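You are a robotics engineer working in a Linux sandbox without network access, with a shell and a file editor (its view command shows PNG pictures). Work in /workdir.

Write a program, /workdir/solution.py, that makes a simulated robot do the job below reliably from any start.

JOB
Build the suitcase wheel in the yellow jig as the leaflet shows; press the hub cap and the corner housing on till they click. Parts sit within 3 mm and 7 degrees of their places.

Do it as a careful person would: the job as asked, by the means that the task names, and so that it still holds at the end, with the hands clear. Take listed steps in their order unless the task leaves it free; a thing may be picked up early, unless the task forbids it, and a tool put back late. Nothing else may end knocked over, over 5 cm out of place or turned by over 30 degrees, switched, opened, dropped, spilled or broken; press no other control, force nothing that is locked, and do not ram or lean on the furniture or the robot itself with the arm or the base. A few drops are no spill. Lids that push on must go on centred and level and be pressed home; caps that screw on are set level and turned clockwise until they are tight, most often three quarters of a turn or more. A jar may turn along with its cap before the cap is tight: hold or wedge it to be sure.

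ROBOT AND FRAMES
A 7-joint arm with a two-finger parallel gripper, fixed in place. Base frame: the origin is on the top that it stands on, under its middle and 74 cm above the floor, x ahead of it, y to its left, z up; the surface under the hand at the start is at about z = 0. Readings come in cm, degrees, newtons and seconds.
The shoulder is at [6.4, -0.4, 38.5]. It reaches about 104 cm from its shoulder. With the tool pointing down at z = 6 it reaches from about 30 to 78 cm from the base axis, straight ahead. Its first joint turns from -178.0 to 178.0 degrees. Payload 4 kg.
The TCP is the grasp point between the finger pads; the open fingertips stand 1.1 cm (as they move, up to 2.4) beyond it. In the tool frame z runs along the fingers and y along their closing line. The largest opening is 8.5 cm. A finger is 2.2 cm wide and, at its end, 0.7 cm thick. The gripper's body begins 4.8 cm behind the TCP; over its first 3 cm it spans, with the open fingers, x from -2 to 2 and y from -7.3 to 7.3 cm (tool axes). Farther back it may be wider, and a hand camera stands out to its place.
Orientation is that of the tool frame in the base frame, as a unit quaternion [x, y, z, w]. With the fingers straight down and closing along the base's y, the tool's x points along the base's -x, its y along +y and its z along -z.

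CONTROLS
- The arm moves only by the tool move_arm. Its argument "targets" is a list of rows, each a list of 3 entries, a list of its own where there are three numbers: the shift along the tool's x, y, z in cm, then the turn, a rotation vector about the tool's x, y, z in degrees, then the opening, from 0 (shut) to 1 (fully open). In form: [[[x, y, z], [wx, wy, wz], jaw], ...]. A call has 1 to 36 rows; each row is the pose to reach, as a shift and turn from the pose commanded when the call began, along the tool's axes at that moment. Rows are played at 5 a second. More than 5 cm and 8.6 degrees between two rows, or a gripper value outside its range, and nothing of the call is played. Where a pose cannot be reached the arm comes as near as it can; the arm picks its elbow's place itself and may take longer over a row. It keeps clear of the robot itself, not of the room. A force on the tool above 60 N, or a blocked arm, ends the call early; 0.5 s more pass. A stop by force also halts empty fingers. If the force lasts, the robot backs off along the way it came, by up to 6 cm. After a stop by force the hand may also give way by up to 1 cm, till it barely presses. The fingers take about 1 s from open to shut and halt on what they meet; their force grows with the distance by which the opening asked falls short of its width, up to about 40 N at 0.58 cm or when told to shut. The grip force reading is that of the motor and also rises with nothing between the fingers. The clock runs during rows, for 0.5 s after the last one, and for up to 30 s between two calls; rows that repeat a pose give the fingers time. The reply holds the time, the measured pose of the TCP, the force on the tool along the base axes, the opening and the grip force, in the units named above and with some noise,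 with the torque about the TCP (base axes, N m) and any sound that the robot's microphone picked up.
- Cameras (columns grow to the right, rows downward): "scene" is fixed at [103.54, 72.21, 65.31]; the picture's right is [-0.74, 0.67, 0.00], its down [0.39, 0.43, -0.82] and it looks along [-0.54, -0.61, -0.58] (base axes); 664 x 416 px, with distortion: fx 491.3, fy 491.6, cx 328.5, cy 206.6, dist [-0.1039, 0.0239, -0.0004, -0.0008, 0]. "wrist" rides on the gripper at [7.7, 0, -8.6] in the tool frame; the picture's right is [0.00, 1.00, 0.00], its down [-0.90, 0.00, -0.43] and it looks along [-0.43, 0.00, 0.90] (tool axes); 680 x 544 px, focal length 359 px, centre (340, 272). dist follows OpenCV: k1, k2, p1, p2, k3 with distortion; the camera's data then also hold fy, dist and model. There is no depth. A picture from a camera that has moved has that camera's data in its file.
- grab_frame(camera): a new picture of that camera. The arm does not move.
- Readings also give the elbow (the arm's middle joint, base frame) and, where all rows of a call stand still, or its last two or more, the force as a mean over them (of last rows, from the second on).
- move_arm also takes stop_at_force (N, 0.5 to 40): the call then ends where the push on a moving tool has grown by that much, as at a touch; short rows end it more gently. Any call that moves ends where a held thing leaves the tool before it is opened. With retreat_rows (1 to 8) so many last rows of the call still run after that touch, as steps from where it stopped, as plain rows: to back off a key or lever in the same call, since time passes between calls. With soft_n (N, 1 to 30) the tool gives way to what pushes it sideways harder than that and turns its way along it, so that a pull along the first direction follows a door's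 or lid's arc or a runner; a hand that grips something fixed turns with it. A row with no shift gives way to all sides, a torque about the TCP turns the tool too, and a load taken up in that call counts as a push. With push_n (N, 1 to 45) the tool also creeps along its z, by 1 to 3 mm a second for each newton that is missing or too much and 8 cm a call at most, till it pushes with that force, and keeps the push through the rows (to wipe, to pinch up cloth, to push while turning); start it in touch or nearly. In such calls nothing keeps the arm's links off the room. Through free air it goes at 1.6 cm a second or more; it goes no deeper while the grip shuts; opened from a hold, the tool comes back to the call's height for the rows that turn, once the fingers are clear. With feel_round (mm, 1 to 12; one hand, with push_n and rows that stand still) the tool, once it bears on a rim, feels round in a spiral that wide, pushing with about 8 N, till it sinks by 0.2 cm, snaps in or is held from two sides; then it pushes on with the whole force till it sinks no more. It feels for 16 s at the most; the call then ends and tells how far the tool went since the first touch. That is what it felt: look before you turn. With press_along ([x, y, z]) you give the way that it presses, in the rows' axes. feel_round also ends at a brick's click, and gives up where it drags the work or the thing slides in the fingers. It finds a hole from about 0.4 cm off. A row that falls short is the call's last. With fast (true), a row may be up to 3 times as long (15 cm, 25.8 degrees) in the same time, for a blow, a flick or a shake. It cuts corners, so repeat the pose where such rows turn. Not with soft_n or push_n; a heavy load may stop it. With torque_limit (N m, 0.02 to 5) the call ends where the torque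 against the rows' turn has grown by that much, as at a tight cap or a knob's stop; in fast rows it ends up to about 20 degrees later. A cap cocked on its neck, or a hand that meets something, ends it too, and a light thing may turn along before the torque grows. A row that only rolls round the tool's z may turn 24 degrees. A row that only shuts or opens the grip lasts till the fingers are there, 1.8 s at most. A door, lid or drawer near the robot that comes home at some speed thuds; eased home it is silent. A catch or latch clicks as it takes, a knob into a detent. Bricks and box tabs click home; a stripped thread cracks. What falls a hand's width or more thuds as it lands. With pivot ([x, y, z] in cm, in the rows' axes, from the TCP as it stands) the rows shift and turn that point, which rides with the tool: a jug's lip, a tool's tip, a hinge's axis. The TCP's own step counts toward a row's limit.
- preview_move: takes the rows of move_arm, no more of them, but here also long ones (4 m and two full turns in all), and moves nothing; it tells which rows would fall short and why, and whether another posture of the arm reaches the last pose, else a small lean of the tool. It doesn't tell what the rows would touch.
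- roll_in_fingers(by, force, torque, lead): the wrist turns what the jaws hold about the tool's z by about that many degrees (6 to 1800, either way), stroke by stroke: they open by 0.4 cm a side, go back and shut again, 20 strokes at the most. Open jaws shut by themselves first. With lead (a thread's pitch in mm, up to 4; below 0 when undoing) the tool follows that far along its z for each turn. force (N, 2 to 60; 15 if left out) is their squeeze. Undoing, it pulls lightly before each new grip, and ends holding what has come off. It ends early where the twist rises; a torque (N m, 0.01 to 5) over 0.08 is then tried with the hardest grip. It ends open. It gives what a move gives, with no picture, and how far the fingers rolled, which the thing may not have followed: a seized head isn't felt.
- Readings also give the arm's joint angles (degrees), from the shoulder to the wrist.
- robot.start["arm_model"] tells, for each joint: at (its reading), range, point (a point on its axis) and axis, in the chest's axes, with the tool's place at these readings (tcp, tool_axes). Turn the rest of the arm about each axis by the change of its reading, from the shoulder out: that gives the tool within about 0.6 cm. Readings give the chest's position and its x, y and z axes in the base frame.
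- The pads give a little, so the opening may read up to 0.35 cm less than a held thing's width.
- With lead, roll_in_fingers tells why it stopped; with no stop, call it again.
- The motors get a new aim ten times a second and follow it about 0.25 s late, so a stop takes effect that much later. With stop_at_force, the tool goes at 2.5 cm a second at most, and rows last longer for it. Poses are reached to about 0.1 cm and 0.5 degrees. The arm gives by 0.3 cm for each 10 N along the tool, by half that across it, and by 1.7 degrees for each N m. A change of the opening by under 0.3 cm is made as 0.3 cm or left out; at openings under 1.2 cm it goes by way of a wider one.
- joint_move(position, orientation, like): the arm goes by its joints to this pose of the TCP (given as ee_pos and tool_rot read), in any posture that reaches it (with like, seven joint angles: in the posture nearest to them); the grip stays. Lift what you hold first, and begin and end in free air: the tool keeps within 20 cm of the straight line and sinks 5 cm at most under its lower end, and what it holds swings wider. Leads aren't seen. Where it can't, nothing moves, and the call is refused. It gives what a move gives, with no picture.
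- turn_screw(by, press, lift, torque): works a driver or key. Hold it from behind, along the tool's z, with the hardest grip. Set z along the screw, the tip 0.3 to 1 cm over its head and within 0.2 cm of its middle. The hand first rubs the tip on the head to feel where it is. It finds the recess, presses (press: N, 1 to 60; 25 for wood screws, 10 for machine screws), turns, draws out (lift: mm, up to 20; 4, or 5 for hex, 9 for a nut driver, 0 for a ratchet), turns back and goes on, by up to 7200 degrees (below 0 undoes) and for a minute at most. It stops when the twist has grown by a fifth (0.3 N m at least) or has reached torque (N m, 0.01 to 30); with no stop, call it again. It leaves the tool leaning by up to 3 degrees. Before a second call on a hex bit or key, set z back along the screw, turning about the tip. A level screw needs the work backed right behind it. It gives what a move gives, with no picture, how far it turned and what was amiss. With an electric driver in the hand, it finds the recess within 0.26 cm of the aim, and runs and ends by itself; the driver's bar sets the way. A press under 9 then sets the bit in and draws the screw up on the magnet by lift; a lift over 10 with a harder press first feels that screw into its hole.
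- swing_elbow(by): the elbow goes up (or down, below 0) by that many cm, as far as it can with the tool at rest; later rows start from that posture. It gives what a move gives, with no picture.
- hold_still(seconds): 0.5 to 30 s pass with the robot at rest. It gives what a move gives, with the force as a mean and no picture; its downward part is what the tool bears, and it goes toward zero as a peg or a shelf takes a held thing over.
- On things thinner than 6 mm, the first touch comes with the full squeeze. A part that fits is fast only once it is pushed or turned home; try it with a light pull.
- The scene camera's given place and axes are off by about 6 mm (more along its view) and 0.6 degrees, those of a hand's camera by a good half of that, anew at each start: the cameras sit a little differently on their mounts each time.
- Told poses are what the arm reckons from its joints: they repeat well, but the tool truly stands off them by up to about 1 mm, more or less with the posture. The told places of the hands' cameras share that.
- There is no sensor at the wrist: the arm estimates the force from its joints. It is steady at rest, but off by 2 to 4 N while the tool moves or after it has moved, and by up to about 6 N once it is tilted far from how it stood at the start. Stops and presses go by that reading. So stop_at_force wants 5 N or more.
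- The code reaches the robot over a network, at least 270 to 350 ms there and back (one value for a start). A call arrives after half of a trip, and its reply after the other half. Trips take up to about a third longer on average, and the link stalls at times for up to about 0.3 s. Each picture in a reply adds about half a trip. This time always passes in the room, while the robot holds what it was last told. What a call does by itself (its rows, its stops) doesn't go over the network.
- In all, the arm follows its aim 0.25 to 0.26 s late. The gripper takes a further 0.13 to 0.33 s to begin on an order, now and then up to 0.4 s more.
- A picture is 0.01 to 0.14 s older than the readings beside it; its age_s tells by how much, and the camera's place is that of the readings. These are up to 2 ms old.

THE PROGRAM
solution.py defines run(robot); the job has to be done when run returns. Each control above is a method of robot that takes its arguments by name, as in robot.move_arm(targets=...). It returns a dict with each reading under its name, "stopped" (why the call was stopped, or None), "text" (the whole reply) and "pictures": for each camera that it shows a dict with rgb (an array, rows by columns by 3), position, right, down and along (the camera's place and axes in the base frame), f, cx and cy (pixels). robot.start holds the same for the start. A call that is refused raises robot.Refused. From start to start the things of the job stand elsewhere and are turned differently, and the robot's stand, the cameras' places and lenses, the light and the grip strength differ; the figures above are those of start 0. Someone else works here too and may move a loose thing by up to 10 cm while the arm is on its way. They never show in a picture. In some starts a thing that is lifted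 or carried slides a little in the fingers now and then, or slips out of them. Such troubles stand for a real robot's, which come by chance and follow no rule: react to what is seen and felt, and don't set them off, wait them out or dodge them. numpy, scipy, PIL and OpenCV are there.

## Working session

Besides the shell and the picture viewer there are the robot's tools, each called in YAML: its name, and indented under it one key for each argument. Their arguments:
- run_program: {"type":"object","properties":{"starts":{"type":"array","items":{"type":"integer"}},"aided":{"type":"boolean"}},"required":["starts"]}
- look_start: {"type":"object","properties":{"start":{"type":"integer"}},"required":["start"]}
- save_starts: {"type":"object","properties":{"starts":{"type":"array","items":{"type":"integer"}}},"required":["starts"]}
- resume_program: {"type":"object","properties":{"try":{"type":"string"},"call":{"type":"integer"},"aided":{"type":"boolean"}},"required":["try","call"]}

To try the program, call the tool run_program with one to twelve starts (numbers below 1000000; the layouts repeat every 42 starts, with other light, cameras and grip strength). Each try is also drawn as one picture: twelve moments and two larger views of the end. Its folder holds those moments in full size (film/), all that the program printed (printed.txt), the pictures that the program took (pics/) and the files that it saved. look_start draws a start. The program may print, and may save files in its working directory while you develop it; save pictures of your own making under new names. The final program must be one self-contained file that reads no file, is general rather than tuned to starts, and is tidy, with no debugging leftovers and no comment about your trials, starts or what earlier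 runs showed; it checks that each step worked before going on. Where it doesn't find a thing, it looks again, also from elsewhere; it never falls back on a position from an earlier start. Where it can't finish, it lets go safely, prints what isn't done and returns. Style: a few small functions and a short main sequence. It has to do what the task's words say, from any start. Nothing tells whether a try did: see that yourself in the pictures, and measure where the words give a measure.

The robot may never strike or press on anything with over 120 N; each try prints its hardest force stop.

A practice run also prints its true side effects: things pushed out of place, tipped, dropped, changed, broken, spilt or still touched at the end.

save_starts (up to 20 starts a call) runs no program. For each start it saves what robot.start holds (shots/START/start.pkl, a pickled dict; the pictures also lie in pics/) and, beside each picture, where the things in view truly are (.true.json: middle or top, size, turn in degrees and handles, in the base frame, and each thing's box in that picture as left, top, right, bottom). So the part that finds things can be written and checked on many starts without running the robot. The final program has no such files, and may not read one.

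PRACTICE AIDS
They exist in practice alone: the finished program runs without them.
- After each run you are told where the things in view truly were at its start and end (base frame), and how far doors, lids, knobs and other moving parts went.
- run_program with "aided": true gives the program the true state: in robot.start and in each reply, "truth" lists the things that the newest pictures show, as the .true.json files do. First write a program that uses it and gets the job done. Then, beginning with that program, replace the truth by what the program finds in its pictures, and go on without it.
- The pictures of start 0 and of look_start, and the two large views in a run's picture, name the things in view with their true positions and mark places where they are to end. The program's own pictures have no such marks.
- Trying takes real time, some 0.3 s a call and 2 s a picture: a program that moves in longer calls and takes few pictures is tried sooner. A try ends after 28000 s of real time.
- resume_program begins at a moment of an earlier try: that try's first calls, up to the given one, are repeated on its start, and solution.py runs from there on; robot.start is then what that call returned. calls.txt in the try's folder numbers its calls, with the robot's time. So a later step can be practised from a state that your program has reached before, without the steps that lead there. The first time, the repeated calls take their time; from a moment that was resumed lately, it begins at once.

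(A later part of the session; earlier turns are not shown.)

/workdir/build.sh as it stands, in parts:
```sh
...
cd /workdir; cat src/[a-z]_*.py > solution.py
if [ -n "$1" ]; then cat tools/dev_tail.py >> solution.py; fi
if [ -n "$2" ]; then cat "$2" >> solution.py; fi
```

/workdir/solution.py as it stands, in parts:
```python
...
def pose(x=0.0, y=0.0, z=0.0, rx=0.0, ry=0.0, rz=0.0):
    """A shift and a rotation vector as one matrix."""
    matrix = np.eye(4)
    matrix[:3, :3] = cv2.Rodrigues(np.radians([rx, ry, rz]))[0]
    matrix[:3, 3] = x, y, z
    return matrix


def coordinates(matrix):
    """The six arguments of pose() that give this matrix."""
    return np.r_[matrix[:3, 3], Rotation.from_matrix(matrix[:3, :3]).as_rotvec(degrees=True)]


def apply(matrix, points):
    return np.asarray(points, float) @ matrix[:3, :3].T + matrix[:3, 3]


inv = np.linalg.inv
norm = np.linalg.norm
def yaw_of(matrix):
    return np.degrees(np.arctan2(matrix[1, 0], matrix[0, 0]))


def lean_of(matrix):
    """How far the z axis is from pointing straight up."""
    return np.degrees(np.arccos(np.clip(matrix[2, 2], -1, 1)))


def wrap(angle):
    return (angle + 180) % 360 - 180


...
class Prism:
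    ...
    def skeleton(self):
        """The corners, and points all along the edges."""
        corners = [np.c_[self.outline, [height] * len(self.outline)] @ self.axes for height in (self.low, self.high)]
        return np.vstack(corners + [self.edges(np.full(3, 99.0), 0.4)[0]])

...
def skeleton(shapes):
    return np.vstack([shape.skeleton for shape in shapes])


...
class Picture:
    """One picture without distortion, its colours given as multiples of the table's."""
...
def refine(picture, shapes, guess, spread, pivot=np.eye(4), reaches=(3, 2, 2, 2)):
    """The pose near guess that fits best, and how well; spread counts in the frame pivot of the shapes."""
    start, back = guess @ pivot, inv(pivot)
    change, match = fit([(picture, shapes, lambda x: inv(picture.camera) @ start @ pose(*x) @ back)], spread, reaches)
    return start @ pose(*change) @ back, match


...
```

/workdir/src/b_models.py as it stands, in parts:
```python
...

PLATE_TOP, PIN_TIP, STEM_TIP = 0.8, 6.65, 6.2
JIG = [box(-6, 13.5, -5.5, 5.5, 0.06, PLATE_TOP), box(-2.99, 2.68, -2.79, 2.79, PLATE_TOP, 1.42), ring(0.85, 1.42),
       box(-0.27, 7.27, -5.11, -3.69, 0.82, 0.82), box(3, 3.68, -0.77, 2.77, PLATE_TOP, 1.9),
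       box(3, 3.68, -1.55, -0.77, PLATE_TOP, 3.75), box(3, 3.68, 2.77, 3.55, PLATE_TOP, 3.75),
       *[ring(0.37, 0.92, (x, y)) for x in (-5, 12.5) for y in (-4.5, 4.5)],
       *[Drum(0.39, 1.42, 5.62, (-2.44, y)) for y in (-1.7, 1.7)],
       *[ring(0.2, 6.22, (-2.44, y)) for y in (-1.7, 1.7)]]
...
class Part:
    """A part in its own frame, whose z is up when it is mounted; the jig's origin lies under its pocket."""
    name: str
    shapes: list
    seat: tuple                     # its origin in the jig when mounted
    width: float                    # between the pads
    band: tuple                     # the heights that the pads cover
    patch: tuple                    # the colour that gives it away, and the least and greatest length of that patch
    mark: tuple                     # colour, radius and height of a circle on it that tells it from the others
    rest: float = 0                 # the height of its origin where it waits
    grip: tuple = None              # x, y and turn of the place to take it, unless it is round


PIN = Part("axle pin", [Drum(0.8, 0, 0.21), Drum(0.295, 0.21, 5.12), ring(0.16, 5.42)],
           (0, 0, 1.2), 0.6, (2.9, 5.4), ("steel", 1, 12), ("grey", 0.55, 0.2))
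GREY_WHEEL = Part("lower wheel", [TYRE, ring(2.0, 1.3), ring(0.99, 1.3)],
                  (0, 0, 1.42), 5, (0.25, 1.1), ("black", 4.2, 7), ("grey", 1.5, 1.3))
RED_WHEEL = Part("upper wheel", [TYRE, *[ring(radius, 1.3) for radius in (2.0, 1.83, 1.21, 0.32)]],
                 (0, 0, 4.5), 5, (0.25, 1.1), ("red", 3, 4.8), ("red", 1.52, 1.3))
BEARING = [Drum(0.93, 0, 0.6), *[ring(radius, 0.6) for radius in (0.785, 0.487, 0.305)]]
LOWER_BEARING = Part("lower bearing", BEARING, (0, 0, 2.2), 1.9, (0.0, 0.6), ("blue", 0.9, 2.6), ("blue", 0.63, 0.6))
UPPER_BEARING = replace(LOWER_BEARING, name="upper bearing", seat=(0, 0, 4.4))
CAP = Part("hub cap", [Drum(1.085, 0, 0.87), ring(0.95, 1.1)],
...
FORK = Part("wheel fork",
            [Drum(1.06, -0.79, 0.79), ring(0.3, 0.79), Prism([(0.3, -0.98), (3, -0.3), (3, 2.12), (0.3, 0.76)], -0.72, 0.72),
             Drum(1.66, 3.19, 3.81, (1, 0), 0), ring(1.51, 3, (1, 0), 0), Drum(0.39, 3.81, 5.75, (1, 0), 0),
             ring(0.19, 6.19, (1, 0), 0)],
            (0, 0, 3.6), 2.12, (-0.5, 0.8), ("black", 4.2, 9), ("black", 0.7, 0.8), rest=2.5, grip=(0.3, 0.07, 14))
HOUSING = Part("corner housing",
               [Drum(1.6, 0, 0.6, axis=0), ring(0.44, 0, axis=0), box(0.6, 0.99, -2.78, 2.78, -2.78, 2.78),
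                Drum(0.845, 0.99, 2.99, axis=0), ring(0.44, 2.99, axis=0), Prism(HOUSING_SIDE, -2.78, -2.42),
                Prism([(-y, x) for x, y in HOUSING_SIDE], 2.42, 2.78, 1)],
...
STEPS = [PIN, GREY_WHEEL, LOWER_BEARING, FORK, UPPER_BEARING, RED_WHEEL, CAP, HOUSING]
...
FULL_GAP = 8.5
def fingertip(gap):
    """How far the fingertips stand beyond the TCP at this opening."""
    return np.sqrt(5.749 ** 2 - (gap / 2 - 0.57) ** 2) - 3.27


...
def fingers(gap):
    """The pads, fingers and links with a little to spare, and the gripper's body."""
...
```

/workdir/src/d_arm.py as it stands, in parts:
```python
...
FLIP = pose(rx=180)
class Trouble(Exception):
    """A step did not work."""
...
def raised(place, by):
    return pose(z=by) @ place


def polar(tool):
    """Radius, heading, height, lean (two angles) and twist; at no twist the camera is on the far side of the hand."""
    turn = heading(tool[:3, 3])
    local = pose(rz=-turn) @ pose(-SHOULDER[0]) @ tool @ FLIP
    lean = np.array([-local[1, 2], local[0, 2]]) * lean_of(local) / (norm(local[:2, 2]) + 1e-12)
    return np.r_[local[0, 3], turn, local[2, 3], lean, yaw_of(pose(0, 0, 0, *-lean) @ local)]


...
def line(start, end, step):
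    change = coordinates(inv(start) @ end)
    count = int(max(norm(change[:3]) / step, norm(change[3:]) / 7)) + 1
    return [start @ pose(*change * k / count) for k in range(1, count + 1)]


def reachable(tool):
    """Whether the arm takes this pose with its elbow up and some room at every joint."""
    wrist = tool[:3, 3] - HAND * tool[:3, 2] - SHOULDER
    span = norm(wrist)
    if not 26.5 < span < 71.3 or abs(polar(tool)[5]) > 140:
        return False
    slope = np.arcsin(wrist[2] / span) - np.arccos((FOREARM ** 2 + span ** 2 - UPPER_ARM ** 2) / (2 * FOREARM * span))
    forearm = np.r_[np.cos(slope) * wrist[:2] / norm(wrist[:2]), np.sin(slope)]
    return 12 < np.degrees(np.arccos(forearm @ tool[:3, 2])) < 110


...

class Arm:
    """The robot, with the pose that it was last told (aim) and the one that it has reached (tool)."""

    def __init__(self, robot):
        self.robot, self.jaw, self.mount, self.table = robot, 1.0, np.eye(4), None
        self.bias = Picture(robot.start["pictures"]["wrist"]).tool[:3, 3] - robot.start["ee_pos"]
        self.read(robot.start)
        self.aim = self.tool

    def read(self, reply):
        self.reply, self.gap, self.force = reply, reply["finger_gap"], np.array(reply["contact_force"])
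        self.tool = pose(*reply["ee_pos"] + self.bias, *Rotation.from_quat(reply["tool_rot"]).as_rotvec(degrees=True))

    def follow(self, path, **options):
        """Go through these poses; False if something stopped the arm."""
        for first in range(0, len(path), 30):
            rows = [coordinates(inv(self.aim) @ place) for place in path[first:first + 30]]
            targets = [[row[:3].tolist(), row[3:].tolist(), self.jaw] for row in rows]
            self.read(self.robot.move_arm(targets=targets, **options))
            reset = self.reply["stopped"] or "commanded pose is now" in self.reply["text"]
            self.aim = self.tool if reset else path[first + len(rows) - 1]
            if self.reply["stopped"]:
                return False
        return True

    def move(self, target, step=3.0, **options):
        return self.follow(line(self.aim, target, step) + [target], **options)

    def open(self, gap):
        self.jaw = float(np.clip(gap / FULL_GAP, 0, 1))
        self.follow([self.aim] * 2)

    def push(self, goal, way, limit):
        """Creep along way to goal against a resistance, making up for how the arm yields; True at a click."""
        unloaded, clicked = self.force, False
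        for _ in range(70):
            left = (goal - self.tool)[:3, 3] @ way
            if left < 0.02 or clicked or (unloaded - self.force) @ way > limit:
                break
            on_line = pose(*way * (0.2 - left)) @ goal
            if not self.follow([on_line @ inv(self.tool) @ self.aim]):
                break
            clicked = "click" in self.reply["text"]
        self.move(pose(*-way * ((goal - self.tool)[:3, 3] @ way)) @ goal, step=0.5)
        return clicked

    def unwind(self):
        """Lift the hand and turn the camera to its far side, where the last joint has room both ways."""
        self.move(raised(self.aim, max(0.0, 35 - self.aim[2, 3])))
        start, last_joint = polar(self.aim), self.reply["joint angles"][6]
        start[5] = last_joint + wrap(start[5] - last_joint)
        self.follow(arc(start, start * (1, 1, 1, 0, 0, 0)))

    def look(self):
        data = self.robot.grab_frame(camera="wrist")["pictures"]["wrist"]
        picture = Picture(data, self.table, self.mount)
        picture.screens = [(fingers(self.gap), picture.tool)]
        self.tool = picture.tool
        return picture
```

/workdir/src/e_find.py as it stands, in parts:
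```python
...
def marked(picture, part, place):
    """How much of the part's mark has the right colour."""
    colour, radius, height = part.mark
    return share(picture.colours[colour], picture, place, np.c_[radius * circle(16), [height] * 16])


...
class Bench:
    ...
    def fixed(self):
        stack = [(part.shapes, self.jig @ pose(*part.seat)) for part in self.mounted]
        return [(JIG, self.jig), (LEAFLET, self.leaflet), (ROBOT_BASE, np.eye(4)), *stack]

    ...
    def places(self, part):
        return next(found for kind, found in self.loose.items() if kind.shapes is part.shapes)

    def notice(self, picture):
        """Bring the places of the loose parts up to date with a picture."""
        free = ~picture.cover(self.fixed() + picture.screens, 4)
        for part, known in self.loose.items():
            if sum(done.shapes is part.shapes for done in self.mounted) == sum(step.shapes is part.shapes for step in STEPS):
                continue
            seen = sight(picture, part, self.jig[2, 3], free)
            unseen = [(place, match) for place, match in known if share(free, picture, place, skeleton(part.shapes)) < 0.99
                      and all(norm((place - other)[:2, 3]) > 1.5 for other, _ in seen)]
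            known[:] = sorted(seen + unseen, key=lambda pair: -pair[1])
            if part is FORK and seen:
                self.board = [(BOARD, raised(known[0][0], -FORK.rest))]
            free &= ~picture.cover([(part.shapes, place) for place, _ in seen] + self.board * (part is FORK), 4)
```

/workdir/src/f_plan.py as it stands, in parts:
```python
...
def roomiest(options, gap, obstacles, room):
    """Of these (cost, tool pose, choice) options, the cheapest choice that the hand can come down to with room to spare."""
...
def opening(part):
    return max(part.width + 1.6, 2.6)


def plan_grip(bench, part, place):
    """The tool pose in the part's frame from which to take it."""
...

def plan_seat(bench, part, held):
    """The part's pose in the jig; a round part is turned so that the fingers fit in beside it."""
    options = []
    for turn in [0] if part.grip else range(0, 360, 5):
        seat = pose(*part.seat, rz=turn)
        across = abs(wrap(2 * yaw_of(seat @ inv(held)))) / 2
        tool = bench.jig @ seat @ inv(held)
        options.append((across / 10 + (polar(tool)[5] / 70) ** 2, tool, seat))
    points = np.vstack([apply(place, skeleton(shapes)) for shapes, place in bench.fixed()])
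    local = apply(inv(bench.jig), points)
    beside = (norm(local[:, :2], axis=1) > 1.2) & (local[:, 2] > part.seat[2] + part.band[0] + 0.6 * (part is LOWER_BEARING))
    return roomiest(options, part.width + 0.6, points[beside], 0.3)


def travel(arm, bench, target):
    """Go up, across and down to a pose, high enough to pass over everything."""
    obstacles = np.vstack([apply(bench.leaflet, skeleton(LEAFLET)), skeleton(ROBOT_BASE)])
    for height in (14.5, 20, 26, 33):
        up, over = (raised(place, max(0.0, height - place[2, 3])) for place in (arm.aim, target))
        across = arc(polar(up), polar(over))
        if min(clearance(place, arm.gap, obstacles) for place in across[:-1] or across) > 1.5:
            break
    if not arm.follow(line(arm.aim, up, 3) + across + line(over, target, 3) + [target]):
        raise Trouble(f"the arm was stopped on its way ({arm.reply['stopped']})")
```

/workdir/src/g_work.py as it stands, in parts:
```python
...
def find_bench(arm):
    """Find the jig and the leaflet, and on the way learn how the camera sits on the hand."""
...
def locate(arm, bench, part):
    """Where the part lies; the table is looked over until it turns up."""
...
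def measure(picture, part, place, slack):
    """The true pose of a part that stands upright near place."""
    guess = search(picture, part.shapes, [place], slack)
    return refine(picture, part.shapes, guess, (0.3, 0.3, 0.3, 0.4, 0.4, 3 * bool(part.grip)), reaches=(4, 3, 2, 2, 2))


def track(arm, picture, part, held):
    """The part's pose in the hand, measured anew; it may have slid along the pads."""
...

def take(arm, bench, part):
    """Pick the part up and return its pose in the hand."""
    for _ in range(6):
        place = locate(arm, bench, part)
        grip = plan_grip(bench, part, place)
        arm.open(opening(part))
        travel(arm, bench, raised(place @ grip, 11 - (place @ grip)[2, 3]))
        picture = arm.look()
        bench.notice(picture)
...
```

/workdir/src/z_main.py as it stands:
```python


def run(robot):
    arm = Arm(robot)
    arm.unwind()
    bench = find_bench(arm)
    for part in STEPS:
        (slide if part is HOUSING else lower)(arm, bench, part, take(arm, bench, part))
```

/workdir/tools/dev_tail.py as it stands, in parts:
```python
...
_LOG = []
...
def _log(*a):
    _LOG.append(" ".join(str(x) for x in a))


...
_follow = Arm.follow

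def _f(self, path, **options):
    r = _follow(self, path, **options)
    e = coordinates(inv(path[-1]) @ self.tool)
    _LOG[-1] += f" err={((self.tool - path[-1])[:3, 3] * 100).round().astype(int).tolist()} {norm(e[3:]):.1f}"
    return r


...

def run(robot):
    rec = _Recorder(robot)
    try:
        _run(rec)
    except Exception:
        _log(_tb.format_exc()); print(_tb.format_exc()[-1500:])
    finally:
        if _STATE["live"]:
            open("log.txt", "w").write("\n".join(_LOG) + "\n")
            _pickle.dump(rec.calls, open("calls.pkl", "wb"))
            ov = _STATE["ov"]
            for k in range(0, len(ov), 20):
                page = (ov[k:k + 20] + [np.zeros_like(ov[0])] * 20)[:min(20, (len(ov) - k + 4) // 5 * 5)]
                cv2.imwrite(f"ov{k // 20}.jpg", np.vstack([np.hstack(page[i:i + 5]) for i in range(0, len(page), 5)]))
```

View /tmp/a.png

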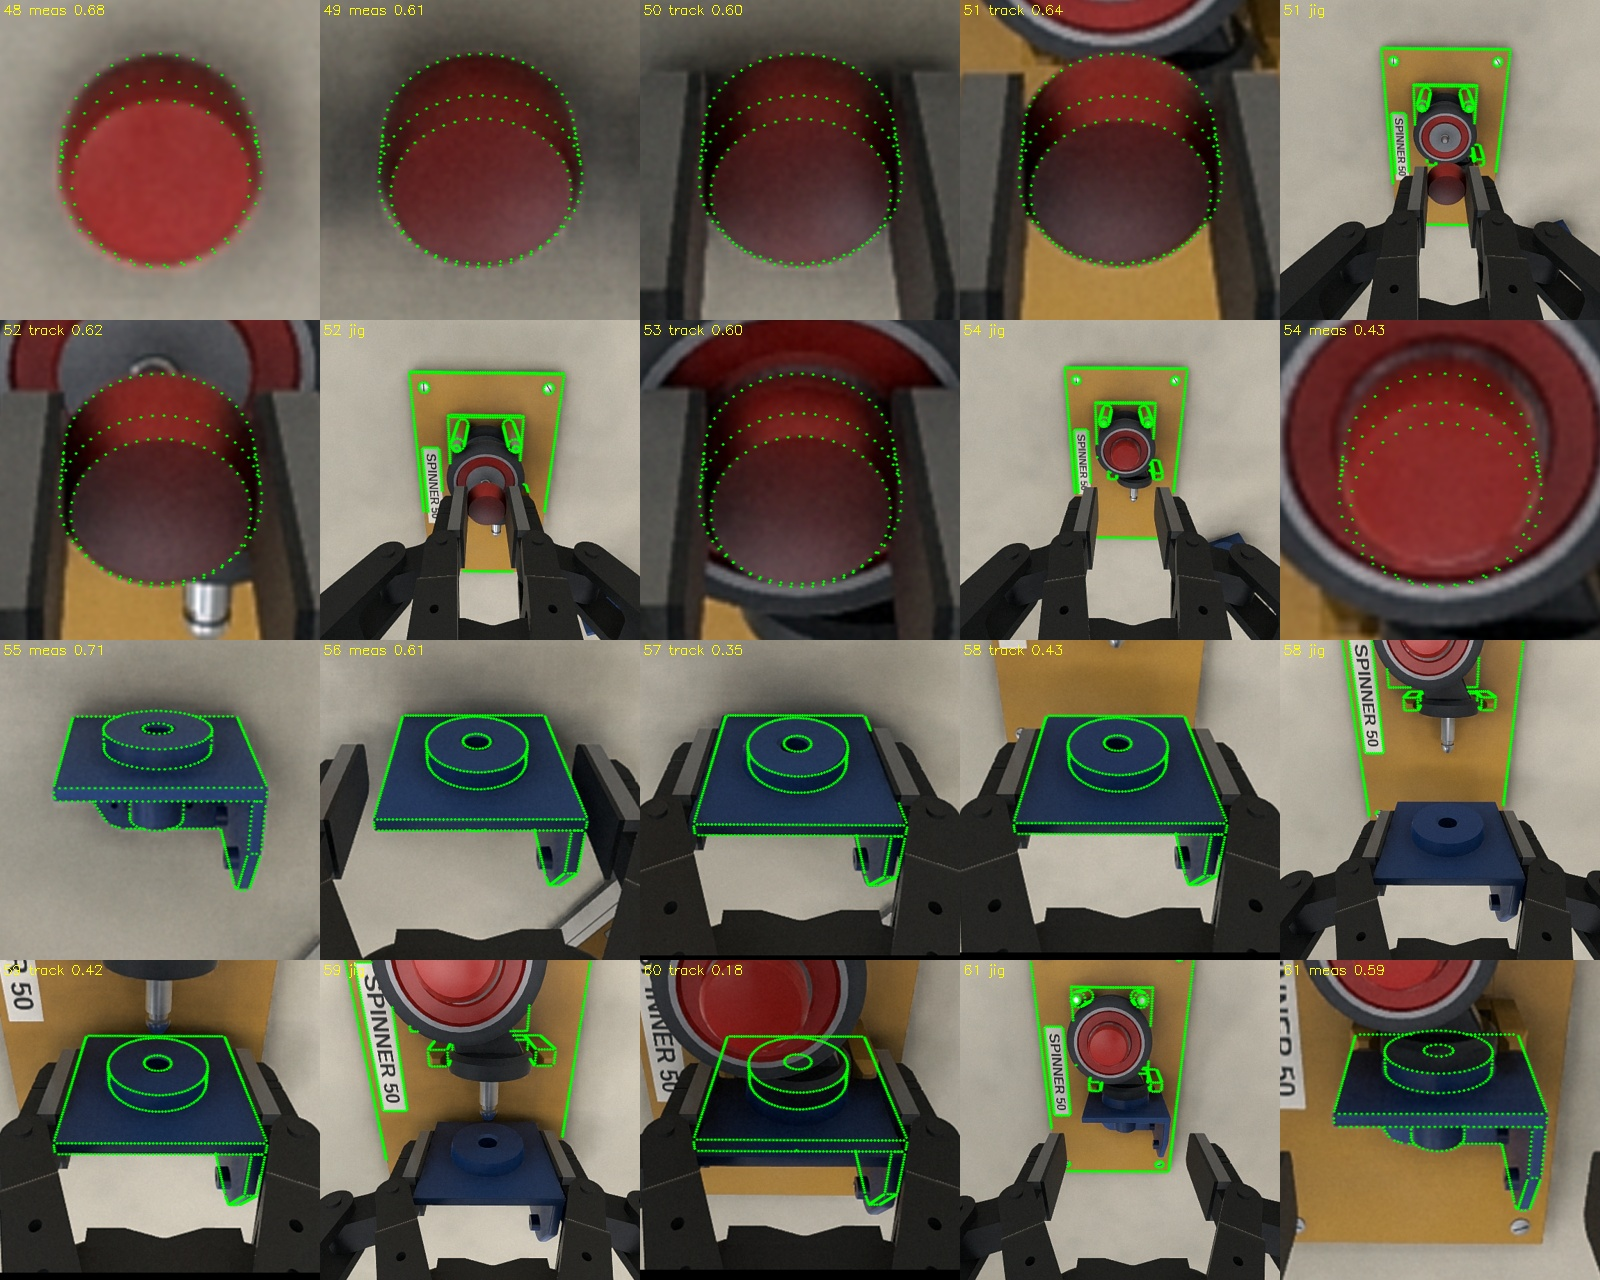

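```bash
cd /workdir && python - <<'E'
s=open('src/d_arm.py').read()
a=s.index("class Arm:"); b=s.index("    def unwind(self):")
s=s[:a]+'''class Arm:
    """The robot, with the pose that it was last told (aim) and the one that it has reached (tool)."""

    def __init__(self, robot):
        self.robot, self.jaw, self.mount, self.table = robot, 1.0, np.eye(4), None
        self.holding, self.clicked = None, False
        self.bias = Picture(robot.start["pictures"]["wrist"]).tool[:3, 3] - robot.start["ee_pos"]
        self.read(robot.start)
        self.aim = self.tool

    def read(self, reply):
        self.reply, self.gap, self.force = reply, reply["finger_gap"], np.array(reply["contact_force"])
        self.tool = pose(*reply["ee_pos"] + self.bias, *Rotation.from_quat(reply["tool_rot"]).as_rotvec(degrees=True))
        self.clicked |= "snap" in reply["text"] or "click" in reply["text"]

    def follow(self, path, **options):
        """Go through these poses; False if something stopped the arm."""
        for first in range(0, len(path), 34):
            rows = [coordinates(inv(self.aim) @ place) for place in path[first:first + 34]]
            targets = [[row[:3].tolist(), row[3:].tolist(), self.jaw] for row in rows]
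            self.read(self.robot.move_arm(targets=targets, **options))
            reset = self.reply["stopped"] or "commanded pose is now" in self.reply["text"]
            self.aim = self.tool if reset else path[first + len(rows) - 1]
            if self.holding and self.gap < self.holding.width - 0.45:
                self.holding = None
                raise Trouble("it slipped out of the fingers")
            if self.reply["stopped"]:
                return False
        if norm((self.tool - self.aim)[:3, 3]) < 0.25:
            self.aim = pose(*0.3 * (self.tool - self.aim)[:3, 3]) @ self.aim
        return True

    def move(self, target, step=3.0, **options):
        return self.follow(line(self.aim, target, step) + [target], **options)

    def open(self, gap):
        self.jaw, self.holding = float(np.clip(gap / FULL_GAP, 0, 1)), None
        self.follow([self.aim] * 2)

    def push(self, goal, way, to_click):
        """Creep along way to goal, or till it clicks, and make up for how the arm yields to the load."""
        unloaded, left, home = self.force, (goal - self.tool)[:3, 3] @ way, 0
        for _ in range(40):
            load = self.force - unloaded
            sideways = 0.015 * (load - way * (load @ way))
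            on_line = pose(*way * (0.3 - left) + sideways) @ goal
            if not self.follow([on_line @ inv(self.tool) @ self.aim]):
                break
            left = (goal - self.tool)[:3, 3] @ way
            home += self.clicked if to_click else left < 0.2
            if home == 3 - to_click or left < -0.6 or (unloaded - self.force) @ way > 41:
                break
        self.move(pose(*way * -left) @ goal, step=0.6)

'''+s[b:]
s=s.replace("    return 12 < np.degrees(np.arccos(forearm @ tool[:3, 2])) < 110","    return forearm @ tool[:3, 2] > np.cos(np.radians(110))")
open('src/d_arm.py','w').write(s)

s=open('src/b_models.py').read()
s=s.replace('''    seat: tuple                     # its origin in the jig when mounted
''','''    seat: tuple                     # its origin in the jig when mounted
    stroke: float                   # how far from its seat it meets the pin, the pocket or the stem
''').replace('''unless it is round

''','''unless it is round
    side: tuple = (0, 0, 1)         # from where it is put on
    clicks: bool = False

''',1)
s=s.replace("(0, 0, 1.2), 0.6,","(0, 0, 1.2), 0.25, 0.6,").replace("(0, 0, 1.42), 5,","(0, 0, 1.42), 5.23, 5,").replace("(0, 0, 4.5), 5,","(0, 0, 4.5), 1.65, 5,")
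s=s.replace("(0, 0, 2.2), 1.9,","(0, 0, 2.2), 4.45, 1.9,").replace("seat=(0, 0, 4.4))","seat=(0, 0, 4.4), stroke=2.25)")
s=s.replace('''(0, 0, 5.8), 2.2, (0.0, 0.9), ("red", 1.6, 3.6), ("red", 0.4, 1.1))''','''(0, 0, 5.82), 0.83, 2.2, (0.0, 0.9), ("red", 1.6, 3.6), ("red", 0.4, 1.1), clicks=True)''')
s=s.replace("(0, 0, 3.6), 2.12,","(0, 0, 3.6), 3.85, 2.12,")
s=s.replace('''(3.8, 1, 3.6), 5.6, (-1.7, 2.0), ("blue", 4.5, 13), ("blue", 0.1, 0), rest=2.8, grip=(1.4, 0, 0))''','''(3.8, 1, 3.65), 2.4, 5.6, (-1.7, 2.0), ("blue", 4.5, 13), ("blue", 0.1, 0), rest=2.8, grip=(1.4, 0, 0),
               side=(1, 0, 0), clicks=True)''')
s=s.replace("PLATE_TOP, PIN_TIP, STEM_TIP = 0.8, 6.65, 6.2","PLATE_TOP, PIN_TIP, WHEEL_TOP = 0.8, 6.65, 2.72")
open('src/b_models.py','w').write(s)

s=open('src/e_find.py').read()
s=s.replace('''    def notice(self, picture):''','''    def forget(self, part, place):
        self.places(part)[:] = [pair for pair in self.places(part) if norm((pair[0] - place)[:2, 3]) > 1]

    def notice(self, picture):''')
open('src/e_find.py','w').write(s)

s=open('src/f_plan.py').read()
a=s.index("def plan_seat"); b=s.index("def travel")
s=s[:a]+'''def shortfall(part):
    """The lower bearing sinks into its wheel, where the fingers cannot follow it."""
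    return WHEEL_TOP + 0.15 - part.seat[2] if part is LOWER_BEARING else 0


def plan_seat(bench, part, held):
    """The part's pose in the jig; a round part is turned so that the fingers fit in beside it."""
    options = []
    for turn in [0] if part.grip else range(0, 360, 5):
        seat = pose(*part.seat, rz=turn)
        across = abs(wrap(2 * yaw_of(seat @ inv(held)))) / 2
        tool = bench.jig @ raised(seat, shortfall(part)) @ inv(held)
        options.append((across / 10 + (polar(tool)[5] / 70) ** 2, tool, seat))
    points = np.vstack([apply(place, skeleton(shapes)) for shapes, place in bench.fixed()])
    local = apply(inv(bench.jig), points)
    beside = (norm(local[:, :2], axis=1) > 1.2) & (local[:, 2] > part.seat[2] + part.band[0] + shortfall(part) + 0.1)
    return roomiest(options, part.width + 0.6, points[beside], 0.3)


'''+s[b:]
open('src/f_plan.py','w').write(s)

s=open('src/g_work.py').read()
a=s.index("def take(")
s=s[:a]+'''def confirm(bench, picture, part, place, slack):
    """The part's exact place, if it still lies where it was seen."""
    exact, match = measure(picture, part, place, slack)
    if match < 0.4 or marked(picture, part, exact) < 0.5:
        bench.forget(part, place)
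        raise Trouble("it is no longer where it was seen")
    return exact


def approach(arm, bench, part):
    """Bring the open fingers round the part; returns the part's place and the tool's pose in its frame."""
    place = locate(arm, bench, part)
    grip = plan_grip(bench, part, place)
    arm.open(opening(part))
    travel(arm, bench, raised(place @ grip, 11 - (place @ grip)[2, 3]))
    picture = arm.look()
    bench.notice(picture)
    place = confirm(bench, picture, part, place, 1)
    grip = plan_grip(bench, part, place)
    above = raised(place @ grip, 11 - (place @ grip)[2, 3])
    if not arm.follow(line(arm.aim, above, 3) + line(above, raised(place @ grip, 0.6), 0.5), stop_at_force=8):
        bench.forget(part, place)
        raise Trouble("the hand met something on its way down")
    return confirm(bench, arm.look(), part, place, 0.4), grip


def take(arm, bench, part):
    """Pick the part up and return its pose in the hand. For the flat parts the fingertips feel for the table."""
    place, grip = approach(arm, bench, part)
    feel = part.band[0] == 0
    start, end = raised(place @ grip, 0.45), raised(place @ grip, -0.7 * feel)
    if not arm.follow([start] * 2 + line(start, end, 0.12), stop_at_force=6):
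        _log("TOUCH", part.name, "tilt %.0f" % lean_of(grip @ FLIP), (arm.tool - place @ grip)[:3, 3], arm.force)
        arm.move(raised(place @ grip, (arm.tool - place @ grip)[2, 3] + 0.1))
    arm.open(0)
    bench.forget(part, place)
    if abs(arm.gap - part.width + 0.1) > 0.3:
        raise Trouble("the fingers missed it")
    arm.holding = part
    held, _ = track(arm, arm.look(), part, inv(raised(grip, (arm.tool - place @ grip)[2, 3])))
    arm.move(raised(arm.aim, 2), step=0.5)
    return held


# ---------------------------------------------------------------- mounting a part


def sight_jig(bench, picture, carried):
    picture.screens = picture.screens + carried + bench.fixed()[3:]
    jig, match = refine(picture, JIG, bench.jig, (0.2, 0.2, 0.2, 0.3, 0.3, 0.3), reaches=(7, 5, 3, 2, 2))
    if match > 0.4:
        bench.jig = jig


def short_of(bench, part, seat, distance):
    """The part's pose at this distance from its seat, on the side from which it is put on."""
    return bench.jig @ pose(*np.multiply(part.side, distance)) @ seat


def offset_of(bench, part, place):
    return (inv(bench.jig) @ place)[:3, 3] - part.seat


def line_up(arm, bench, part, held, seat):
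    """Bring the held part in front of its seat, looking at both; returns its pose in the hand."""
    for _ in range(5):
        picture = arm.look()
        held, _ = track(arm, picture, part, held)
        picture.screens = [(fingers(arm.gap), picture.tool)]
        sight_jig(bench, picture, [(part.shapes, picture.tool @ held)])
        target = short_of(bench, part, seat, part.stroke + 0.7) @ inv(held)
        error = coordinates(inv(arm.tool) @ target)
        if norm(error[:3]) < 0.3 and norm(error[3:]) < 1.5:
            break
        arm.move(target, step=1.5)
    return held


def thread(arm, bench, part, held, seat):
    """Feed the part on as far as it goes lightly; where it butts against the tip, try again a little aside."""
    across = np.eye(3)[np.equal(part.side, 0)]
    for aside in (0, 0), (0, 0), (0.13, 0), (-0.13, 0), (0, 0.13), (0, -0.13), (0.25, 0), (-0.25, 0):
        held = line_up(arm, bench, part, held, seat)
        start, end = (short_of(bench, part, pose(*aside @ across) @ seat, distance) @ inv(held)
                      for distance in (part.stroke + 0.5, shortfall(part) - 0.5))
        arm.follow([start] * 2 + line(start, end, 0.2), stop_at_force=7)
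        _log("ENDED AT", part.name, offset_of(bench, part, arm.tool @ held), "stroke", part.stroke, "aside", aside)
        if part is PIN or offset_of(bench, part, arm.tool @ held) @ part.side < part.stroke - 0.2:
            return held
        arm.move(short_of(bench, part, seat, part.stroke + 0.7) @ inv(held))
    raise Trouble("it does not go on")


def mount(arm, bench, part, held):
    """Put the held part on, push it on if it sits tight, and let go."""
    seat = plan_seat(bench, part, held)
    before = short_of(bench, part, seat, part.stroke + 1.5)
    travel(arm, bench, raised(before, max(0.0, 7.5 + part.rest * (part is FORK) - before[2, 3])) @ inv(held))
    arm.clicked = False
    held = thread(arm, bench, part, held, seat)
    left = offset_of(bench, part, arm.tool @ held) @ part.side - shortfall(part)
    if part.clicks or part is not PIN and left > 0.2:
        arm.push(short_of(bench, part, seat, shortfall(part)) @ inv(held), -bench.jig[:3, :3] @ part.side, part.clicks)
        _log("PUSHED TO", offset_of(bench, part, arm.tool @ held), arm.clicked)
    arm.open(part.width + 0.9)
    arm.move(raised(arm.aim, 7), step=1.5)


def press(arm, bench, part):
    """Press the part home with the fingertips, which pass on both sides of the pin."""
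    gap = 0 if part.clicks else 0.95
    top = part.shapes[0].high if part is FORK else skeleton(part.shapes)[:, 2].max()
    tips = np.add(part.seat, (4.1, 0, -0.8) if part is HOUSING else (0, 0, top))
    goal = bench.jig @ pose(*tips, rz=180 * (abs(polar(bench.jig @ FLIP)[5]) > 90)) @ FLIP @ pose(z=-fingertip(gap))
    way = -bench.jig[:3, :3] @ part.side
    start = pose(*way * -(part.stroke + 0.8)) @ goal
    travel(arm, bench, raised(start, max(0.0, 11 - start[2, 3])))
    arm.open(gap)
    arm.follow(line(arm.aim, start, 1) + line(start, pose(*way * 0.3) @ goal, 0.25), stop_at_force=7)
    _log("PRESS from", (arm.tool - goal)[:3, 3])
    arm.push(goal, way, part.clicks)
    _log("PRESSED to", (arm.tool - goal)[:3, 3], arm.clicked)
    arm.move(pose(*way * -0.7) @ arm.aim)
    arm.move(raised(arm.aim, 7), step=1.5)


def seated(arm, bench, part):
    """Whether the part is seen to sit in its place, and was heard to click if it should."""
    picture, seat = arm.look(), pose(*part.seat)
    sight_jig(bench, picture, [(part.shapes, bench.jig @ seat)])
    picture.screens = [(fingers(arm.gap), picture.tool)]
    place, match = measure(picture, part, bench.jig @ seat, 0.3)
    _log("RESTS AT", offset_of(bench, part, place), round(match, 2), "lean %.1f" % lean_of(inv(bench.jig) @ place))
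    if part is CAP:
        return arm.clicked and marked(picture, part, bench.jig @ seat) > 0.8
    return match > 0.4 and norm(offset_of(bench, part, place)) < 0.27 and (arm.clicked or not part.clicks)


def install(arm, bench, part):
    """Fetch one part and mount it, starting over when it is moved, missed or lost on the way."""
    for _ in range(6):
        try:
            mount(arm, bench, part, take(arm, bench, part))
            break
        except Trouble as trouble:
            print(f"{part.name}: {trouble}")
            _log("TROUBLE", trouble)
            if arm.holding:
                raise
            arm.open(max(arm.gap, opening(part)))
            arm.move(raised(arm.aim, max(0.0, 14 - arm.aim[2, 3])))
    else:
        raise Trouble("it could not be fetched")
    if shortfall(part) or not seated(arm, bench, part):
        if part is not PIN:
            press(arm, bench, part)
        if not seated(arm, bench, part):
            raise Trouble("it does not sit in its place")
    bench.mounted.append(part)
'''
open('src/g_work.py','w').write(s)
open('src/z_main.py','w').write('''

def run(robot):
    arm = Arm(robot)
    arm.unwind()
    bench = find_bench(arm)
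    for part in STEPS:
        install(arm, bench, part)
''')
s=open('tools/dev_tail.py').read()
s=s.replace("print(_tb.format_exc()[-1500:])","print(_tb.format_exc()[-300:])")
s=s.replace('''def _f(self, path, **options):
    r = _follow(self, path, **options)''','''def _f(self, path, **options):
    try:
        r = _follow(self, path, **options)
    except Trouble:
        _LOG[-1] += " err=lost"; raise''')
open('tools/dev_tail.py','w').write(s)
E
./build.sh dev; python -c "exec(open('/workdir/solution.py').read())"
```

```text
(no output)
```

run_program:
  starts: [0,2,3,5,6,7,9,11,12,14,21,25]

```text
start 0: the program ran to its end; ended at 367 s after 211 calls; force stops 0; side effects: none; picture: runs/017_start0/film.png
truly, at the start (base frame, cm): axle pin middle [86.2, 12.2, 2.7], turned 20.0 degrees; spinner wheel middle [72.5, 29.5, 0.7], turned -55.0 degrees; ball bearing middle [40.5, 19.5, 0.3], turned 111.0 degrees; wheel fork middle [67.0, 3.3, 2.5], turned 24.0 degrees; ball bearing middle [28.4, 13.9, 0.3], turned -10.0 degrees; spinner wheel middle [38.6, 27.7, 0.7], turned 178.0 degrees; hub cap middle [29.8, -2.4, 0.6], turned 161.0 degrees; corner housing middle [42.4, 12.2, 2.8], turned -163.0 degrees
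truly, at the end (base frame, cm): spinner wheel middle [61.0, 16.9, 2.1], turned -75.0 degrees; wheel fork middle [58.5, 16.1, 3.6], turned 42.0 degrees; spinner wheel middle [61.1, 16.9, 5.2], turned 132.0 degrees; hub cap middle [61.1, 16.9, 6.4], turned 169.0 degrees; corner housing middle [54.9, 15.9, 3.6], turned 0.0 degrees; fork board middle [70.0, 4.5, 1.3], turned -173.0 degrees; wheel leaflet middle [63.2, -13.3, 13.3], turned -175.0 degrees

start 2: the program ran to its end; ended at 441 s after 257 calls; force stops 0; side effects: none; picture: runs/017_start2/film.png
truly, at the start (base frame, cm): axle pin middle [60.2, 4.3, 2.7], turned 10.0 degrees; spinner wheel middle [42.2, -23.2, 0.7], turned -3.0 degrees; ball bearing middle [43.5, -16.6, 0.3], turned 35.0 degrees; wheel fork middle [23.7, 1.8, 2.5], turned -142.0 degrees; ball bearing middle [76.0, 8.4, 0.3], turned -58.0 degrees; spinner wheel middle [69.9, -16.0, 0.7], turned -22.0 degrees; hub cap middle [57.7, -15.3, 0.6], turned -8.0 degrees; corner housing middle [67.8, 2.6, 2.8], turned 41.0 degrees
truly, at the end (base frame, cm): axle pin middle [44.0, -6.9, 3.8], turned 9.0 degrees; spinner wheel middle [44.0, -6.9, 2.1], turned 37.0 degrees; wheel fork middle [46.6, -6.1, 3.6], turned -176.0 degrees; ball bearing middle [44.1, -6.9, 4.8], turned -71.0 degrees; spinner wheel middle [64.6, -1.9, 0.7], turned -1.0 degrees; hub cap middle [57.7, -15.3, 0.6], turned -8.0 degrees; corner housing middle [67.8, 3.3, 2.8], turned 93.0 degrees; fork board middle [21.0, -0.1, 1.3], turned 21.0 degrees; wheel leaflet middle [42.9, 19.9, 13.3], turned -2.0 degrees
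upper wheel: it slipped out of the fingers
upper wheel: it was not found
upper wheel: it was not found
upper wheel: it was not found
upper wheel: it was not found
upper wheel: it was not found

  File "solution.py", line 1127, in run
    _run(rec)
    ~~~~^^^^^
  File "solution.py", line 989, in run
    install(arm, bench, part)
    ~~~~~~~^^^^^^^^^^^^^^^^^^
  File "solution.py", line 975, in install
    raise Trouble("it could not be fetched")
<run_path>.Trouble: it could not be fetched

start 3: the program ran to its end; ended at 400 s after 231 calls; force stops 0; side effects: none; picture: runs/017_start3/film.png
truly, at the start (base frame, cm): axle pin middle [55.9, 12.4, 2.7], turned -30.0 degrees; spinner wheel middle [77.4, 27.0, 0.7], turned -159.0 degrees; ball bearing middle [44.8, 32.4, 0.3], turned 63.0 degrees; wheel fork middle [69.5, 16.0, 2.5], turned 11.0 degrees; ball bearing middle [22.4, 27.5, 0.3], turned 118.0 degrees; spinner wheel middle [25.1, 21.0, 0.7], turned 167.0 degrees; hub cap middle [28.5, 30.5, 0.6], turned -48.0 degrees; corner housing middle [32.5, 12.4, 2.8], turned -132.0 degrees
truly, at the end (base frame, cm): spinner wheel middle [51.0, 21.9, 2.1], turned -177.0 degrees; wheel fork middle [48.5, 21.1, 3.6], turned 13.0 degrees; spinner wheel middle [51.1, 21.9, 5.2], turned 119.0 degrees; hub cap middle [51.1, 21.9, 6.4], turned -96.0 degrees; corner housing middle [44.8, 20.9, 3.6], turned 0.0 degrees; wheel leaflet middle [39.5, -5.6, 13.3], turned -171.0 degrees; fork board middle [72.7, 16.5, 1.3], turned 175.0 degrees

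start 5: the program ran to its end; ended at 407 s after 236 calls; force stops 0; side effects: none; picture: runs/017_start5/film.png
truly, at the start (base frame, cm): axle pin middle [55.7, 19.4, 2.7], turned -58.0 degrees; spinner wheel middle [73.1, 19.6, 0.7], turned 105.0 degrees; ball bearing middle [59.6, 29.9, 0.3], turned 108.0 degrees; wheel fork middle [70.9, -1.9, 2.5], turned 19.0 degrees; ball bearing middle [61.3, -0.4, 0.3], turned 97.0 degrees; spinner wheel middle [34.0, 17.7, 0.7], turned -169.0 degrees; hub cap middle [55.7, 4.1, 0.6], turned -178.0 degrees; corner housing middle [46.0, 0.5, 2.8], turned -113.0 degrees; wheel leaflet middle [59.1, -20.7, 13.3], turned -175.0 degrees
truly, at the end (base frame, cm): spinner wheel middle [61.0, 11.9, 2.1], turned 85.0 degrees; wheel fork middle [58.6, 11.1, 3.6], turned 32.0 degrees; spinner wheel middle [61.1, 11.9, 5.2], turned 166.0 degrees; hub cap middle [61.1, 11.9, 6.4], turned 92.0 degrees; corner housing middle [54.9, 10.9, 3.6], turned 0.0 degrees; fork board middle [74.0, -1.0, 1.3], turned -178.0 degrees; wheel leaflet middle [59.1, -20.7, 13.3], turned -175.0 degrees

start 6: the program ran to its end; ended at 385 s after 237 calls; force stops 0; side effects: none; picture: runs/017_start6/film.png
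truly, at the start (base frame, cm): axle pin middle [67.7, 50.9, 2.7], turned 13.0 degrees; spinner wheel middle [58.6, 61.0, 0.7], turned -62.0 degrees; ball bearing middle [41.0, 51.4, 0.3], turned 71.0 degrees; wheel fork middle [52.2, 43.3, 2.5], turned 65.0 degrees; ball bearing middle [37.3, 31.5, 0.3], turned -83.0 degrees; spinner wheel middle [9.4, 31.3, 0.7], turned -129.0 degrees; hub cap middle [22.7, 58.1, 0.6], turned 76.0 degrees; corner housing middle [26.3, 23.9, 2.8], turned -97.0 degrees; wheel leaflet middle [57.2, 21.8, 13.3], turned -128.0 degrees; fork board middle [53.7, 46.2, 1.3], turned -132.0 degrees
truly, at the end (base frame, cm): spinner wheel middle [34.7, 44.5, 2.1], turned -66.0 degrees; wheel fork middle [33.5, 42.2, 3.6], turned 13.0 degrees; spinner wheel middle [34.8, 44.6, 5.2], turned -165.0 degrees; hub cap middle [34.8, 44.6, 6.4], turned 53.0 degrees; corner housing middle [31.1, 39.5, 3.6], turned 45.0 degrees; fork board middle [53.7, 46.2, 1.3], turned -132.0 degrees; wheel leaflet middle [57.2, 21.8, 13.3], turned -128.0 degrees

start 7: the program ran to its end; ended at 55 s after 32 calls; force stops 0; side effects: none; picture: runs/017_start7/film.png
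truly, at the start (base frame, cm): axle pin middle [63.5, 10.6, 2.7], turned -41.0 degrees; spinner wheel middle [70.2, 13.0, 0.7], turned -165.0 degrees; ball bearing middle [54.8, 29.9, 0.3], turned 113.0 degrees; wheel fork middle [81.4, 13.7, 2.5], turned 50.0 degrees; ball bearing middle [50.7, 30.9, 0.3], turned 56.0 degrees; spinner wheel middle [42.5, 15.0, 0.7], turned -177.0 degrees; hub cap middle [47.9, 41.9, 0.6], turned -101.0 degrees; corner housing middle [37.9, 4.2, 2.8], turned -163.0 degrees; wheel leaflet middle [61.8, -11.5, 13.3], turned -178.0 degrees
truly, at the end (base frame, cm): axle pin middle [64.1, 21.7, 1.7], turned -117.0 degrees; spinner wheel middle [70.2, 13.0, 0.7], turned -165.0 degrees; ball bearing middle [54.8, 29.9, 0.3], turned 113.0 degrees; wheel fork middle [81.4, 13.7, 2.5], turned 50.0 degrees; ball bearing middle [50.7, 30.9, 0.3], turned 56.0 degrees; spinner wheel middle [42.5, 15.0, 0.7], turned -177.0 degrees; hub cap middle [47.9, 41.9, 0.6], turned -101.0 degrees; corner housing middle [37.9, 4.2, 2.8], turned -163.0 degrees; fork board middle [83.6, 16.1, 1.3], turned -147.0 degrees; wheel leaflet middle [61.8, -11.5, 13.3], turned -178.0 degrees
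olution.py", line 1127, in run
    _run(rec)
    ~~~~^^^^^
  File "solution.py", line 989, in run
    install(arm, bench, part)
    ~~~~~~~^^^^^^^^^^^^^^^^^^
  File "solution.py", line 980, in install
    raise Trouble("it does not sit in its place")
<run_path>.Trouble: it does not sit in its place

start 9: the program ran to its end; ended at 354 s after 211 calls; force stops 0; side effects: none; picture: runs/017_start9/film.png
truly, at the start (base frame, cm): axle pin middle [56.6, -5.6, 2.7], turned -23.0 degrees; spinner wheel middle [41.6, 26.6, 0.7], turned 149.0 degrees; ball bearing middle [48.0, -4.7, 0.3], turned -145.0 degrees; wheel fork middle [69.9, 2.2, 2.5], turned 35.0 degrees; ball bearing middle [40.0, -6.8, 0.3], turned 176.0 degrees; spinner wheel middle [28.8, 22.5, 0.7], turned 167.0 degrees; hub cap middle [40.8, -1.8, 0.6], turned -58.0 degrees; corner housing middle [22.4, 2.0, 2.8], turned -116.0 degrees
truly, at the end (base frame, cm): spinner wheel middle [51.0, 11.9, 2.1], turned 108.0 degrees; wheel fork middle [48.6, 11.1, 3.6], turned 80.0 degrees; spinner wheel middle [51.1, 11.9, 5.2], turned 129.0 degrees; hub cap middle [51.1, 11.9, 6.4], turned -58.0 degrees; corner housing middle [44.9, 10.9, 3.6], turned -70.0 degrees; fork board middle [72.7, 3.9, 1.3], turned -162.0 degrees; wheel leaflet middle [38.9, -21.1, 13.3], turned 178.0 degrees

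start 11: the program ran to its end; ended at 395 s after 231 calls; force stops 0; side effects: none; picture: runs/017_start11/film.png
truly, at the start (base frame, cm): axle pin middle [23.5, 36.3, 2.7], turned 100.0 degrees; spinner wheel middle [36.2, 9.0, 0.7], turned 95.0 degrees; ball bearing middle [51.3, 27.6, 0.3], turned 12.0 degrees; wheel fork middle [18.4, 25.5, 2.5], turned 168.0 degrees; ball bearing middle [67.2, 33.7, 0.3], turned 108.0 degrees; spinner wheel middle [60.6, 13.8, 0.7], turned 34.0 degrees; hub cap middle [53.3, 38.6, 0.6], turned -5.0 degrees; corner housing middle [60.2, 32.9, 2.8], turned 46.0 degrees; wheel leaflet middle [41.0, 52.5, 13.3], turned 0.0 degrees; fork board middle [15.2, 26.4, 1.3], turned -29.0 degrees
truly, at the end (base frame, cm): spinner wheel middle [34.0, 23.1, 2.1], turned 66.0 degrees; wheel fork middle [36.5, 23.9, 3.6], turned -169.0 degrees; spinner wheel middle [34.0, 23.1, 5.2], turned 19.0 degrees; hub cap middle [33.9, 23.1, 6.4], turned -9.0 degrees; corner housing middle [40.1, 24.2, 3.6], turned -180.0 degrees; fork board middle [15.2, 26.4, 1.3], turned -29.0 degrees; wheel leaflet middle [41.0, 52.5, 13.3], turned 0.0 degrees
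lower wheel: it is no longer where it was seen

start 12: the program ran to its end; ended at 383 s after 221 calls; force stops 0; side effects: none; picture: runs/017_start12/film.png
truly, at the start (base frame, cm): axle pin middle [69.1, 32.0, 2.7], turned -69.0 degrees; spinner wheel middle [92.0, 21.5, 0.7], turned 103.0 degrees; ball bearing middle [51.6, 33.0, 0.3], turned 137.0 degrees; wheel fork middle [74.0, 11.3, 2.5], turned 6.0 degrees; ball bearing middle [63.7, 7.7, 0.3], turned -39.0 degrees; spinner wheel middle [31.1, 27.1, 0.7], turned 170.0 degrees; hub cap middle [42.9, 29.3, 0.6], turned 140.0 degrees; corner housing middle [43.4, 9.4, 2.8], turned -125.0 degrees; wheel leaflet middle [70.5, -6.7, 13.3], turned 176.0 degrees
truly, at the end (base frame, cm): spinner wheel middle [61.0, 22.0, 2.1], turned 92.0 degrees; wheel fork middle [58.5, 21.2, 3.6], turned 59.0 degrees; spinner wheel middle [61.1, 21.9, 5.2], turned 121.0 degrees; hub cap middle [61.1, 22.0, 6.4], turned 99.0 degrees; corner housing middle [54.9, 20.9, 3.6], turned 0.0 degrees; fork board middle [77.2, 11.4, 1.3], turned 169.0 degrees; wheel leaflet middle [70.5, -6.7, 13.3], turned 176.0 degrees

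start 14: the program ran to its end; ended at 384 s after 217 calls; force stops 0; side effects: none; picture: runs/017_start14/film.png
truly, at the start (base frame, cm): axle pin middle [73.9, 21.1, 2.7], turned 100.0 degrees; spinner wheel middle [48.7, 6.2, 0.7], turned -112.0 degrees; ball bearing middle [80.7, 17.3, 0.3], turned -127.0 degrees; wheel fork middle [72.7, 5.3, 2.5], turned 2.0 degrees; ball bearing middle [45.6, 27.7, 0.3], turned 115.0 degrees; spinner wheel middle [30.9, 17.3, 0.7], turned 153.0 degrees; hub cap middle [63.8, 7.1, 0.6], turned -35.0 degrees; corner housing middle [36.2, 8.1, 2.8], turned 177.0 degrees
truly, at the end (base frame, cm): spinner wheel middle [56.0, 16.9, 2.1], turned -162.0 degrees; wheel fork middle [53.5, 16.2, 3.6], turned 38.0 degrees; spinner wheel middle [56.1, 16.9, 5.2], turned 131.0 degrees; hub cap middle [56.1, 17.0, 6.4], turned -44.0 degrees; corner housing middle [49.9, 16.0, 3.6], turned 0.0 degrees; fork board middle [75.9, 5.3, 1.3], turned 165.0 degrees; wheel leaflet middle [45.0, -13.6, 13.3], turned 175.0 degrees

start 21: the program ran to its end; ended at 412 s after 240 calls; force stops 0; side effects: none; picture: runs/017_start21/film.png
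truly, at the start (base frame, cm): axle pin middle [55.2, 11.2, 2.7], turned -172.0 degrees; spinner wheel middle [58.3, 40.9, 0.7], turned -65.0 degrees; ball bearing middle [73.2, 26.2, 0.3], turned -23.0 degrees; wheel fork middle [63.4, 16.5, 2.5], turned 86.0 degrees; ball bearing middle [52.4, 26.6, 0.3], turned -92.0 degrees; spinner wheel middle [20.6, 4.6, 0.7], turned -138.0 degrees; hub cap middle [37.9, -12.0, 0.6], turned 33.0 degrees; corner housing middle [41.4, -4.0, 2.8], turned -85.0 degrees
truly, at the end (base frame, cm): spinner wheel middle [48.9, 16.2, 2.1], turned -60.0 degrees; wheel fork middle [47.7, 13.9, 3.6], turned 98.0 degrees; spinner wheel middle [48.8, 16.3, 5.2], turned -118.0 degrees; hub cap middle [48.9, 16.3, 6.4], turned 109.0 degrees; corner housing middle [45.2, 11.2, 3.6], turned 45.0 degrees; fork board middle [63.8, 19.7, 1.3], turned -111.0 degrees; wheel leaflet middle [68.5, -3.3, 13.3], turned -130.0 degrees
upper wheel: it is no longer where it was seen

start 25: the program ran to its end; ended at 258 s after 154 calls; force stops 0; side effects: none; picture: runs/017_start25/film.png
truly, at the start (base frame, cm): axle pin middle [40.4, 30.5, 2.7], turned -76.0 degrees; spinner wheel middle [31.4, 28.7, 0.7], turned -177.0 degrees; ball bearing middle [50.7, 11.4, 0.3], turned -25.0 degrees; wheel fork middle [29.7, 11.2, 2.5], turned -97.0 degrees; ball bearing middle [65.8, 28.7, 0.3], turned -152.0 degrees; spinner wheel middle [53.7, 38.4, 0.7], turned 17.0 degrees; hub cap middle [60.9, 44.5, 0.6], turned 97.0 degrees; corner housing middle [47.3, 45.1, 2.8], turned 82.0 degrees; wheel leaflet middle [20.4, 43.2, 13.3], turned 49.0 degrees
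truly, at the end (base frame, cm): axle pin middle [43.0, 19.1, 3.8], turned -74.0 degrees; spinner wheel middle [43.0, 19.2, 2.1], turned 179.0 degrees; ball bearing middle [43.0, 19.1, 4.7], turned 0.0 degrees; wheel fork middle [44.3, 21.5, 3.6], turned -138.0 degrees; spinner wheel middle [53.7, 38.4, 0.7], turned 17.0 degrees; hub cap middle [60.9, 44.5, 0.6], turned 97.0 degrees; corner housing middle [47.3, 45.1, 2.8], turned 82.0 degrees; fork board middle [29.2, 8.0, 1.3], turned 66.0 degrees; wheel leaflet middle [20.4, 43.2, 13.3], turned 49.0 degrees
olution.py", line 1127, in run
    _run(rec)
    ~~~~^^^^^
  File "solution.py", line 989, in run
    install(arm, bench, part)
    ~~~~~~~^^^^^^^^^^^^^^^^^^
  File "solution.py", line 980, in install
    raise Trouble("it does not sit in its place")
<run_path>.Trouble: it does not sit in its place
```

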